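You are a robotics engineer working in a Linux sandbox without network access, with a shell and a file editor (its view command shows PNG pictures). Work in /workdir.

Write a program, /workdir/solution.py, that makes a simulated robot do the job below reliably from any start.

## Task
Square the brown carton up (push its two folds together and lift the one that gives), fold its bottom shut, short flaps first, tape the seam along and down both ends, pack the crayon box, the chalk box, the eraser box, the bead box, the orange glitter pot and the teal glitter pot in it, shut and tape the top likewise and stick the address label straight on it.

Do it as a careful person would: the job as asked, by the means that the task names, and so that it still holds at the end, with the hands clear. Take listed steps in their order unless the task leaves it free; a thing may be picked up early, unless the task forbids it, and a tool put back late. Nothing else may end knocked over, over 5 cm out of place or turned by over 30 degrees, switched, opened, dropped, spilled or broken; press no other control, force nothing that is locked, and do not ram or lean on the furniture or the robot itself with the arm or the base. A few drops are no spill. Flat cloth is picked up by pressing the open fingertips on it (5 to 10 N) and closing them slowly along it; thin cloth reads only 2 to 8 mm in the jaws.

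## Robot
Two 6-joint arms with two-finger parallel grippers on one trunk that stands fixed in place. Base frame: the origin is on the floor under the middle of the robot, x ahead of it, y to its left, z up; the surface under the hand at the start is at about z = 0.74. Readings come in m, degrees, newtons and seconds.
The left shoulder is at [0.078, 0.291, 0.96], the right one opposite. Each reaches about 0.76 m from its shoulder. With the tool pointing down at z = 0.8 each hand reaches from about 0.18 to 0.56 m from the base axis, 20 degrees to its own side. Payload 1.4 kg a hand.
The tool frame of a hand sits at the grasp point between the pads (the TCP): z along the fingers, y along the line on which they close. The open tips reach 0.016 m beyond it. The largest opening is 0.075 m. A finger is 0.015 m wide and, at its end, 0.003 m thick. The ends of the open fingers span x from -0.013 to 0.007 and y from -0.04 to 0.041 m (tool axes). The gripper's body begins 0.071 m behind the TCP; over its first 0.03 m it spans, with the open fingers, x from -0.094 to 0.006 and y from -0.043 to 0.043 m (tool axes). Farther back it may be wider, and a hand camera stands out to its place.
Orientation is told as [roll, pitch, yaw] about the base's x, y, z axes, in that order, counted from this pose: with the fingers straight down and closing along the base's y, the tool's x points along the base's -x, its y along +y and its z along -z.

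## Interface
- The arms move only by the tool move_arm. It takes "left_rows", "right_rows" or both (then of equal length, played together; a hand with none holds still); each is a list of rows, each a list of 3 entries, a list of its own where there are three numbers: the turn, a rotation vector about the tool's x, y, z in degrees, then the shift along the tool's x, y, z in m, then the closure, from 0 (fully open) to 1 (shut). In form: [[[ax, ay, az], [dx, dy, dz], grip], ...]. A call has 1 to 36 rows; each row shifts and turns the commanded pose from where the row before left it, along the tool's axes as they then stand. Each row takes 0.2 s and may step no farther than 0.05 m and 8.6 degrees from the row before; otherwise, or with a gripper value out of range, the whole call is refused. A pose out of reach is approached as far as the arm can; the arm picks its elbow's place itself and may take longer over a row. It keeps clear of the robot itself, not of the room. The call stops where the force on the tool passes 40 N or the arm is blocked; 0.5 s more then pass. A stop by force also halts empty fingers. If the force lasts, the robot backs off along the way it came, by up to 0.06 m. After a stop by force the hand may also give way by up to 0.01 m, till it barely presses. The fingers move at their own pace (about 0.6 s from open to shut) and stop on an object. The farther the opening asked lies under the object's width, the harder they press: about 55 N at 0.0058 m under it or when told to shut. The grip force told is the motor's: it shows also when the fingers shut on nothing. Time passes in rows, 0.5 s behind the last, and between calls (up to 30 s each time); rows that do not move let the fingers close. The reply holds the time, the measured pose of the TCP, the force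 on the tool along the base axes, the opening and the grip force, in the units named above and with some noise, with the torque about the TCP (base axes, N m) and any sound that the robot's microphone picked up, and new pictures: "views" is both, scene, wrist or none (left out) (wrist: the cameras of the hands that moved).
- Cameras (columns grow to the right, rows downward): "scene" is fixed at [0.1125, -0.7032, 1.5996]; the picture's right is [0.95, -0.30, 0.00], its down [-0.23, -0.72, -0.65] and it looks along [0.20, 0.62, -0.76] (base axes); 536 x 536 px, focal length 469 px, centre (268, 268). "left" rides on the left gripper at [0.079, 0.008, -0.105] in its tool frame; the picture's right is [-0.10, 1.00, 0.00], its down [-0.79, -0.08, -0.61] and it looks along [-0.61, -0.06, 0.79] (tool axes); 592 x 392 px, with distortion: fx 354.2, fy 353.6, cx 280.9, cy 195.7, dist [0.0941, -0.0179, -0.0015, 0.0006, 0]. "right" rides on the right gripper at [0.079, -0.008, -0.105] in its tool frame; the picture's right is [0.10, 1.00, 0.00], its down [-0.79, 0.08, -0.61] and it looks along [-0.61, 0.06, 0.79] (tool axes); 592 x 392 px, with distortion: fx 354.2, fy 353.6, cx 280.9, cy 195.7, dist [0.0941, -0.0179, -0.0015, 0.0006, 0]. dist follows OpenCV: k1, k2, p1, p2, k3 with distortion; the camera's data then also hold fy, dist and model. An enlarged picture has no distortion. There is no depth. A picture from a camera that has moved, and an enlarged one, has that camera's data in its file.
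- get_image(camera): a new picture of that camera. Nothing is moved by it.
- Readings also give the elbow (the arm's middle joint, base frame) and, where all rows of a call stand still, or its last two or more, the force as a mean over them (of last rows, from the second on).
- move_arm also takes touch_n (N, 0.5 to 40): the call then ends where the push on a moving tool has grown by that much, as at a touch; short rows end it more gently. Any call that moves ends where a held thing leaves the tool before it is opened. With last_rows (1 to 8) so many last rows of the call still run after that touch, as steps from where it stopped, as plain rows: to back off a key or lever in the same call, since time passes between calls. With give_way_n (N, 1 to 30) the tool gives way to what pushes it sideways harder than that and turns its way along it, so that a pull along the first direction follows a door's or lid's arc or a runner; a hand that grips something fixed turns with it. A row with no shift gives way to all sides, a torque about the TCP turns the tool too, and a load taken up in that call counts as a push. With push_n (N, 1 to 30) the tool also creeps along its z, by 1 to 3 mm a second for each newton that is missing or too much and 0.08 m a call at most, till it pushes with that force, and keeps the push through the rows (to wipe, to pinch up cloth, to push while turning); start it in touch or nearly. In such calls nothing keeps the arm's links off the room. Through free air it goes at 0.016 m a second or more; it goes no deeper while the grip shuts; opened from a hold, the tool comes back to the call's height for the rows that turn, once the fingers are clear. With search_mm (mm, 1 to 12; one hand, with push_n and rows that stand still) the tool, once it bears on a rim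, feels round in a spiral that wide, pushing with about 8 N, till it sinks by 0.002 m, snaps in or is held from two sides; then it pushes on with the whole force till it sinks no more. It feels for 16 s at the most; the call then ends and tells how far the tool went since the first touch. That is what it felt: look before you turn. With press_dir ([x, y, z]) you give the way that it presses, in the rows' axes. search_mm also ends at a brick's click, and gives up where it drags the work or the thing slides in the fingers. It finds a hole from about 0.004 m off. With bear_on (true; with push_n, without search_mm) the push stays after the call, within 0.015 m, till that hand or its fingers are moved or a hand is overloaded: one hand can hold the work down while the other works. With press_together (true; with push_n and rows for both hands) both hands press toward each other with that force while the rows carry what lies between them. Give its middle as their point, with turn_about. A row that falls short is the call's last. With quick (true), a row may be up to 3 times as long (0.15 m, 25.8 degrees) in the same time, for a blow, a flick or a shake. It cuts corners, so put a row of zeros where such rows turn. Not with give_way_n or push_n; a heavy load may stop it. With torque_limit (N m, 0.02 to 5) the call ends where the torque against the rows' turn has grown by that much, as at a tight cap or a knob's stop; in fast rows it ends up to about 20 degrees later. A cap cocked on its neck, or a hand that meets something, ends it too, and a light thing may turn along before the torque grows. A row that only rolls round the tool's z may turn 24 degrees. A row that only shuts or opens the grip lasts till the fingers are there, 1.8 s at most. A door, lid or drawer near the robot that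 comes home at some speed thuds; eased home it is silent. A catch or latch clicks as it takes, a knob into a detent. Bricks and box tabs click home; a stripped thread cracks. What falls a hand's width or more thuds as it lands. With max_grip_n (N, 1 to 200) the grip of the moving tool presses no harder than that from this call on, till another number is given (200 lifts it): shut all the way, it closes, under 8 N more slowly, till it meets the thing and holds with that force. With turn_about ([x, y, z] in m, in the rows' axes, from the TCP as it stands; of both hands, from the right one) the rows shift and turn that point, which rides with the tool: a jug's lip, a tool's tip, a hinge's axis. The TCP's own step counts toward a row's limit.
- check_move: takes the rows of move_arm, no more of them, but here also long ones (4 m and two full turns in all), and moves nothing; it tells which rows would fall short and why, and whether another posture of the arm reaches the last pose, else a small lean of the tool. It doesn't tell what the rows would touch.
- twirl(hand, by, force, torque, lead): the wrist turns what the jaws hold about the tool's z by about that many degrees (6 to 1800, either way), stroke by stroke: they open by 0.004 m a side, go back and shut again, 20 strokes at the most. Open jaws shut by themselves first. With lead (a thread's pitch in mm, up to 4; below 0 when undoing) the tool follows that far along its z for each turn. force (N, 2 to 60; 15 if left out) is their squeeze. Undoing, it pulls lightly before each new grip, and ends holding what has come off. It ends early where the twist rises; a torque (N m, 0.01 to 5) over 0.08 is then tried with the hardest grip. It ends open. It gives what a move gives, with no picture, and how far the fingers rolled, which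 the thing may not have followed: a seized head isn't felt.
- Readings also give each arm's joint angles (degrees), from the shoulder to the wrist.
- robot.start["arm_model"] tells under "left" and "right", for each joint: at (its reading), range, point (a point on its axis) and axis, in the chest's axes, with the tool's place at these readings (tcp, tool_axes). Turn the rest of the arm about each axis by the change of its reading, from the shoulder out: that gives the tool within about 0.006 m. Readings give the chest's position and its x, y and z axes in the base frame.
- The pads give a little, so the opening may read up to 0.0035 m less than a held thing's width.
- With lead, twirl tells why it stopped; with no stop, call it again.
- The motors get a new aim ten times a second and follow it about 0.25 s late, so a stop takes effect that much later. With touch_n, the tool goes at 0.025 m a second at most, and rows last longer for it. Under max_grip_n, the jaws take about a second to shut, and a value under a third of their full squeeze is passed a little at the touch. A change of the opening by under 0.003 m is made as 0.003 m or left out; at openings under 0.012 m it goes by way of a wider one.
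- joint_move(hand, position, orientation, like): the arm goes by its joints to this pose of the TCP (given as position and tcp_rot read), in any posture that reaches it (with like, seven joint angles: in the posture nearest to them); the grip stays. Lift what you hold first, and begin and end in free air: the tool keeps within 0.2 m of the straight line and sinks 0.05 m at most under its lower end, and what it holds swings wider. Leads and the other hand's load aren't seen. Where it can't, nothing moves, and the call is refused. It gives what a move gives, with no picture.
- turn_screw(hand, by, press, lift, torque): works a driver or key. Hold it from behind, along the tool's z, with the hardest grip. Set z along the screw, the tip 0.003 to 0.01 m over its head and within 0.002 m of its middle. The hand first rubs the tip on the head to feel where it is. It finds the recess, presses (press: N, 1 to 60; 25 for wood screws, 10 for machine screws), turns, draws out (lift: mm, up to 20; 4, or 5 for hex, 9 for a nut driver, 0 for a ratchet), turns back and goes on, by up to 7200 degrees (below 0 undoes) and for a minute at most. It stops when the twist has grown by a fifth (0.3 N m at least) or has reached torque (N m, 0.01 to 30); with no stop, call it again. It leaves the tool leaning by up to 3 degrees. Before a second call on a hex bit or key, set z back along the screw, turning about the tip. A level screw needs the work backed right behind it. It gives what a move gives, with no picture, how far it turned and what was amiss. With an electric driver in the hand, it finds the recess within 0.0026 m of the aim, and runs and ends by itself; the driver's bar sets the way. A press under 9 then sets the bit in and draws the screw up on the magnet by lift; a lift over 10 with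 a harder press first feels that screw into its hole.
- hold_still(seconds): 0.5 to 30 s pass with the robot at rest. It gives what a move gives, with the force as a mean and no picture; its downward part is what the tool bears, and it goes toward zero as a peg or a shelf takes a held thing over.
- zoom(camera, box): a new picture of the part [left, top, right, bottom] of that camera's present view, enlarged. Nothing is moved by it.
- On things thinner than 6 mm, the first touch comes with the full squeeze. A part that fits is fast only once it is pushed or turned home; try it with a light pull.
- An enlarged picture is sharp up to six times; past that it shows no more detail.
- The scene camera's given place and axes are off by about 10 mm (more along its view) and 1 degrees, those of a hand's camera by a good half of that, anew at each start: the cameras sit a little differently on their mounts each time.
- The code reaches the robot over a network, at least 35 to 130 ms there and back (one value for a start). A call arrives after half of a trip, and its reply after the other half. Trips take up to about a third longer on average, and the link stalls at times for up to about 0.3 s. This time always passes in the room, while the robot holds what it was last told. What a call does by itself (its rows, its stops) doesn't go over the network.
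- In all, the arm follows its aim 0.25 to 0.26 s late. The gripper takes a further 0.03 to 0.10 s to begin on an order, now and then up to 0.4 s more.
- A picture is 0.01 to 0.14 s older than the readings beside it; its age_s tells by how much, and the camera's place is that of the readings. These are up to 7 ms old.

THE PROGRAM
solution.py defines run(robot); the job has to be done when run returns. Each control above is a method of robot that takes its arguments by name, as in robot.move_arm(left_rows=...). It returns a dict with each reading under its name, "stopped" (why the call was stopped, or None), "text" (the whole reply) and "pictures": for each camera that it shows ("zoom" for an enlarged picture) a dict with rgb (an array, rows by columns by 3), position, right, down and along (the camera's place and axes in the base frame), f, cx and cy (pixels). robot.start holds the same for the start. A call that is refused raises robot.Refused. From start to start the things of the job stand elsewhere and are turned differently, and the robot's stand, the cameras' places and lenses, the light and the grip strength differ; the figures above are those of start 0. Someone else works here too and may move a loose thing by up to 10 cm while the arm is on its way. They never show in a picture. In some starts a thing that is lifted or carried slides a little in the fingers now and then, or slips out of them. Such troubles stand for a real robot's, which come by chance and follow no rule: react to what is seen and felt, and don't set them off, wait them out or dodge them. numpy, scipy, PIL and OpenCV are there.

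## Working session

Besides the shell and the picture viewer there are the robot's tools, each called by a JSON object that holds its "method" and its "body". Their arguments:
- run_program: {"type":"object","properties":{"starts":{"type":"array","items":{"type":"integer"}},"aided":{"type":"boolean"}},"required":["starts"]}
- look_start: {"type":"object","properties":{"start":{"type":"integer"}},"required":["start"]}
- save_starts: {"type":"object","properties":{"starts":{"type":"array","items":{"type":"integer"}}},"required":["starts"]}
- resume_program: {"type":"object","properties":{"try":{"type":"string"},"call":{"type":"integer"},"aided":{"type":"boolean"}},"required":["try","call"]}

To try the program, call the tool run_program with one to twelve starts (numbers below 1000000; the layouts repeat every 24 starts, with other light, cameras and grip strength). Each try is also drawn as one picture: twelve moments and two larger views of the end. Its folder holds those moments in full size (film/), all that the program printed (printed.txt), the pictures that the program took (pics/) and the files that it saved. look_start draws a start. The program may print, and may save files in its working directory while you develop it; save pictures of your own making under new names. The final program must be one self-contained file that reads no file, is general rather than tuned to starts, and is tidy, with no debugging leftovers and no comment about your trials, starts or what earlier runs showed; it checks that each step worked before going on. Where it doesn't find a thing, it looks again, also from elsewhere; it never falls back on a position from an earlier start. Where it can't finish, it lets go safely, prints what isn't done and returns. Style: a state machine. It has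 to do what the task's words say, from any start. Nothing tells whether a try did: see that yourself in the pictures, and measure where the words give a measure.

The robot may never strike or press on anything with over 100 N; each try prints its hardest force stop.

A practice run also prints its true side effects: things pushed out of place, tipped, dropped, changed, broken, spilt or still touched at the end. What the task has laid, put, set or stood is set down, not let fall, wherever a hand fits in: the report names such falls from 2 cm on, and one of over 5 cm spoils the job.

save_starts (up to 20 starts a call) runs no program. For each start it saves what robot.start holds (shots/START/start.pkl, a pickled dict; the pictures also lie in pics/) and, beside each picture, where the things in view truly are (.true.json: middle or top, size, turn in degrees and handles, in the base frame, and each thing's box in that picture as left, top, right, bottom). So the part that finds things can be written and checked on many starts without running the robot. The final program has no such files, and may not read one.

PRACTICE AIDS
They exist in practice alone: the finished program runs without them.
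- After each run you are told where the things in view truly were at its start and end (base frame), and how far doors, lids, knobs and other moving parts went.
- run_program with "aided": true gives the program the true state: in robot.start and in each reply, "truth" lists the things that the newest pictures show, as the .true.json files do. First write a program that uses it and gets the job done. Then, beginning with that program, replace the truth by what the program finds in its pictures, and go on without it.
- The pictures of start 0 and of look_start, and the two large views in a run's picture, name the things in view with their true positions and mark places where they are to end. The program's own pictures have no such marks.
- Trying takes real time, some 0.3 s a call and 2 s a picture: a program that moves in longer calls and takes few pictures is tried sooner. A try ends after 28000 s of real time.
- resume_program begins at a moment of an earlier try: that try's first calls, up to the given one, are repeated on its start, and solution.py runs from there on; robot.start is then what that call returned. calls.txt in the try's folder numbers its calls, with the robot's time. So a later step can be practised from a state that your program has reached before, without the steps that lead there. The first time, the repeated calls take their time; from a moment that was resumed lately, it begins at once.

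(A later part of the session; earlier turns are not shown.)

{"method": "resume_program", "body": {"try": "091_start14", "call": 107, "aided": true}}

```text
start 14: the program ran to its end; ended at 188 s after 20 calls; force stops 0; side effects: mailing is still touched; mailing right is still touched; picture: runs/093_start14/film.png
truly, at the start (base frame, m): brown carton middle [0.458, 0.111, 0.742], turned -97.0 degrees; crayon box middle [0.397, 0.357, 0.75], turned -139.0 degrees; brown carton inside top [0.419, 0.116, 0.818], turned -97.0 degrees; chalk box middle [0.515, 0.395, 0.752], turned -133.0 degrees; eraser box middle [0.652, 0.281, 0.754], turned -88.0 degrees; bead box middle [0.668, 0.488, 0.755], turned 157.0 degrees; orange glitter pot middle [0.612, 0.379, 0.761], turned -89.0 degrees; teal glitter pot middle [0.458, 0.507, 0.761], turned 27.0 degrees; address label middle [0.58, -0.406, 0.815], turned -89.0 degrees; brown carton back bottom flap middle [0.357, -0.027, 0.751], turned to 0.0 degrees (shut 90.0, open 0.0); brown carton back wall middle [0.44, -0.037, 0.751], turned to 178.0 degrees (shut 90.0, open 0.0); brown carton front bottom flap middle [0.375, 0.122, 0.742], turned to 0.0 degrees (shut 90.0, open 0.0); brown carton left bottom flap middle [0.383, 0.151, 0.748], turned to 0.0 degrees (shut 90.0, open 0.0); brown carton left wall middle [0.462, 0.141, 0.748], turned to 2.0 degrees (shut 90.0, open 0.0); brown carton back top flap middle [0.523, -0.048, 0.751], turned to 0.0 degrees (shut 90.0, open 0.0); brown carton front top flap middle [0.542, 0.101, 0.742], turned to 0.0 degrees (shut 90.0, open 0.0)
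truly, at the end (base frame, m): brown carton middle [0.457, 0.116, 0.752], turned -97.0 degrees; crayon box middle [0.397, 0.357, 0.75], turned -139.0 degrees; brown carton inside top [0.419, 0.129, 0.828], turned -97.0 degrees; chalk box middle [0.515, 0.395, 0.752], turned -133.0 degrees; eraser box middle [0.652, 0.281, 0.754], turned -88.0 degrees; bead box middle [0.668, 0.488, 0.755], turned 157.0 degrees; teal glitter pot middle [0.458, 0.507, 0.761], turned 27.0 degrees; address label middle [0.58, -0.406, 0.815], turned -89.0 degrees; brown carton left wall middle [0.461, 0.146, 0.756], turned to 2.0 degrees (shut 90.0, open 0.0); brown carton right wall middle [0.434, -0.062, 0.772], turned to 2.0 degrees (shut 90.0, open 0.0); brown carton left bottom flap middle [0.381, 0.157, 0.756], turned to 0.0 degrees (shut 90.0, open 0.0); brown carton right bottom flap middle [0.355, -0.051, 0.772], turned to -0.0 degrees (shut 90.0, open 0.0); brown carton back wall middle [0.438, -0.031, 0.776], turned to 178.0 degrees (shut 90.0, open 0.0); brown carton left top flap middle [0.54, 0.136, 0.755], turned to 0.0 degrees (shut 90.0, open 0.0); brown carton front bottom flap middle [0.374, 0.127, 0.752], turned to 0.0 degrees (shut 90.0, open 0.0); brown carton back bottom flap middle [0.355, -0.02, 0.776], turned to 0.0 degrees (shut 90.0, open 0.0)
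truly, parts that move: brown carton back bottom flap turns from 90 (shut) to 0 (open) degrees: 0 at the start, 0 to 0 on the way, 0 at the end; brown carton back wall turns from 90 (shut) to 0 (open) degrees: 178 at the start, 178 to 178 on the way, 178 at the end; brown carton front bottom flap turns from 90 (shut) to 0 (open) degrees: 0 at the start, 0 to 0 on the way, 0 at the end; brown carton left bottom flap turns from 90 (shut) to 0 (open) degrees: 0 at the start, 0 to 0 on the way, 0 at the end; brown carton left wall turns from 90 (shut) to 0 (open) degrees: 2 at the start, 2 to 2 on the way, 2 at the end; brown carton back top flap turns from 90 (shut) to 0 (open) degrees: 0 at the start, 0 to 0 on the way, 0 at the end; brown carton front top flap turns from 90 (shut) to 0 (open) degrees: 0 at the start, 0 to 0 on the way, 0 at the end; brown carton left top flap turns from 90 (shut) to 0 (open) degrees: 0 at the start, 0 to 0 on the way, 0 at the end
state square todo 11
```

```bash
cd /workdir && dev/l.sh 4 .5 | cut -c1-200
```

```text
/workdir/runs/093_start14
#114 down ('left', '(-195,-3,1)', '(4,1,-6)') ('right', '(182,-2,5)', '(-2,1,-4)') gap 376.9
   #115 down 
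#117 press10 ('left', '(-183,-3,1)', '(10,1,-2)') ('right', '(175,0,6)', '(-8,0,0)') gap 358.0
   #118 press10 
#119 z20 ('left', '(-183,-3,1)', '(9,1,-2)') ('right', '(175,-3,16)', '(-8,-1,1)') gap 358.0
   #120 z20 
#121 z40 ('left', '(-183,-3,1)', '(9,1,-2)') ('right', '(174,-4,37)', '(-8,-1,0)') gap 358.3
   #122 z40 
#123 press14 ('left', '(-183,-3,1)', '(13,0,-2)') ('right', '(173,-4,38)', '(-12,-1,1)') gap 357.7
   #124 press14 
#125 press18 ('left', '(-182,-3,1)', '(16,0,-1)') ('right', '(173,-4,39)', '(-16,-1,0)') gap 357.7
   #126 press18 
end #127 t188 wall 23 ['square the carton up', 'fold the bottom shut and tape it', 'pack the crayon box', 'pack the chalk box', 'pack the eraser box', 'pack the bead box', 'pack the orange glitter pot
```

View /workdir/tmp/m.png

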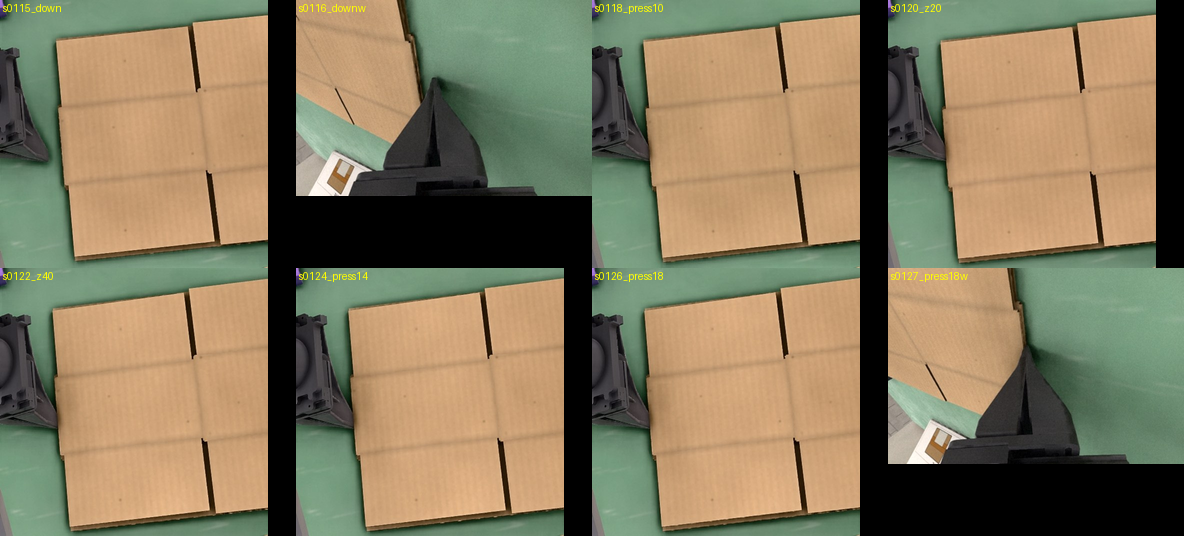

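```bash
cd /workdir; wc -l src/*.py dev/*.py
```

```text
   159 src/a_head.py
   221 src/b_arm.py
   155 src/c_cam.py
   402 src/d_body.py
   172 src/e_flat.py
    71 src/f_carton.py
   164 src/g1_square.py
   198 src/g2_flaps.py
   156 src/g3_tape.py
    39 src/g4_turn.py
   172 src/g5_pack.py
   139 src/g6_label.py
   329 src/g7_see.py
   383 src/h_job.py
    57 dev/cam.py
    16 dev/ck.py
    20 dev/clamplib.py
    18 dev/col.py
    51 dev/data.py
   134 dev/devlib.py
   133 dev/devlib_old.py
    85 dev/dry.py
    43 dev/e1.py
    13 dev/e10.py
    15 dev/e11.py
    11 dev/e12.py
    23 dev/e13.py
    39 dev/e14.py
    30 dev/e15.py
    25 dev/e16.py
    25 dev/e17.py
    31 dev/e18.py
    21 dev/e19.py
    22 dev/e2.py
    16 dev/e20.py
     8 dev/e21.py
    20 dev/e22.py
    15 dev/e23.py
    43 dev/e24.py
    46 dev/e25.py
    52 dev/e26.py
    17 dev/e26b.py
    33 dev/e27.py
    23 dev/e27b.py
    93 dev/e28.py
    23 dev/e28b.py
    48 dev/e29.py
    13 dev/e29b.py
    23 dev/e3.py
    50 dev/e30.py
    17 dev/e30b.py
    18 dev/e31.py
    19 dev/e32.py
     9 dev/e32b.py
    16 dev/e33.py
    29 dev/e34.py
    66 dev/e35.py
    98 dev/e36.py
    87 dev/e37.py
    30 dev/e4.py
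    13 dev/e5.py
    16 dev/e6.py
    17 dev/e7.py
    23 dev/e8.py
    13 dev/e9.py
    62 dev/fitcal.py
    14 dev/fitk.py
    50 dev/fitkin.py
     9 dev/fk2.py
    33 dev/fl.py
    85 dev/flaps.py
   116 dev/fold.py
    67 dev/fold_old.py
    14 dev/gunlib.py
    17 dev/gunortho.py
    91 dev/kin.py
    14 dev/lay2.py
    13 dev/layouts.py
    22 dev/mklay.py
    13 dev/mont.py
    33 dev/off.py
    13 dev/ortho.py
    12 dev/ortho2.py
    16 dev/reach1.py
    21 dev/reach10.py
    28 dev/reach11.py
    27 dev/reach12.py
    16 dev/reach2.py
    27 dev/reach3.py
    20 dev/reach4.py
     9 dev/reach5.py
    11 dev/reach6.py
    18 dev/reach7.py
    24 dev/reach8.py
    12 dev/reach9.py
     5 dev/short.py
    35 dev/sq2.py
    20 dev/sqlib.py
    10 dev/sqz.py
     5 dev/t1.py
    11 dev/t10.py
     7 dev/t2.py
    13 dev/t20.py
    10 dev/t21.py
    11 dev/t22.py
    18 dev/t23.py
    21 dev/t24.py
     8 dev/t25.py
    13 dev/t3.py
    20 dev/t4.py
     5 dev/t5.py
    19 dev/t6.py
    10 dev/t7.py
     7 dev/t8.py
    18 dev/t9.py
    33 dev/tcal.py
     8 dev/tcal2.py
    15 dev/trk.py
    10 dev/x38.py
    16 dev/x39.py
    15 dev/x40.py
     8 dev/x41.py
    20 dev/x42.py
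    19 dev/x43.py
    42 dev/x44.py
    41 dev/x45.py
    18 dev/x46.py
    25 dev/x47.py
    22 dev/x48.py
     8 dev/x49.py
    17 dev/x50.py
    12 dev/x51.py
    21 dev/x52.py
    23 dev/x53.py
    11 dev/x54.py
     9 dev/x60.py
     2 dev/y1.py
    13 dev/y2.py
  6147 total
```

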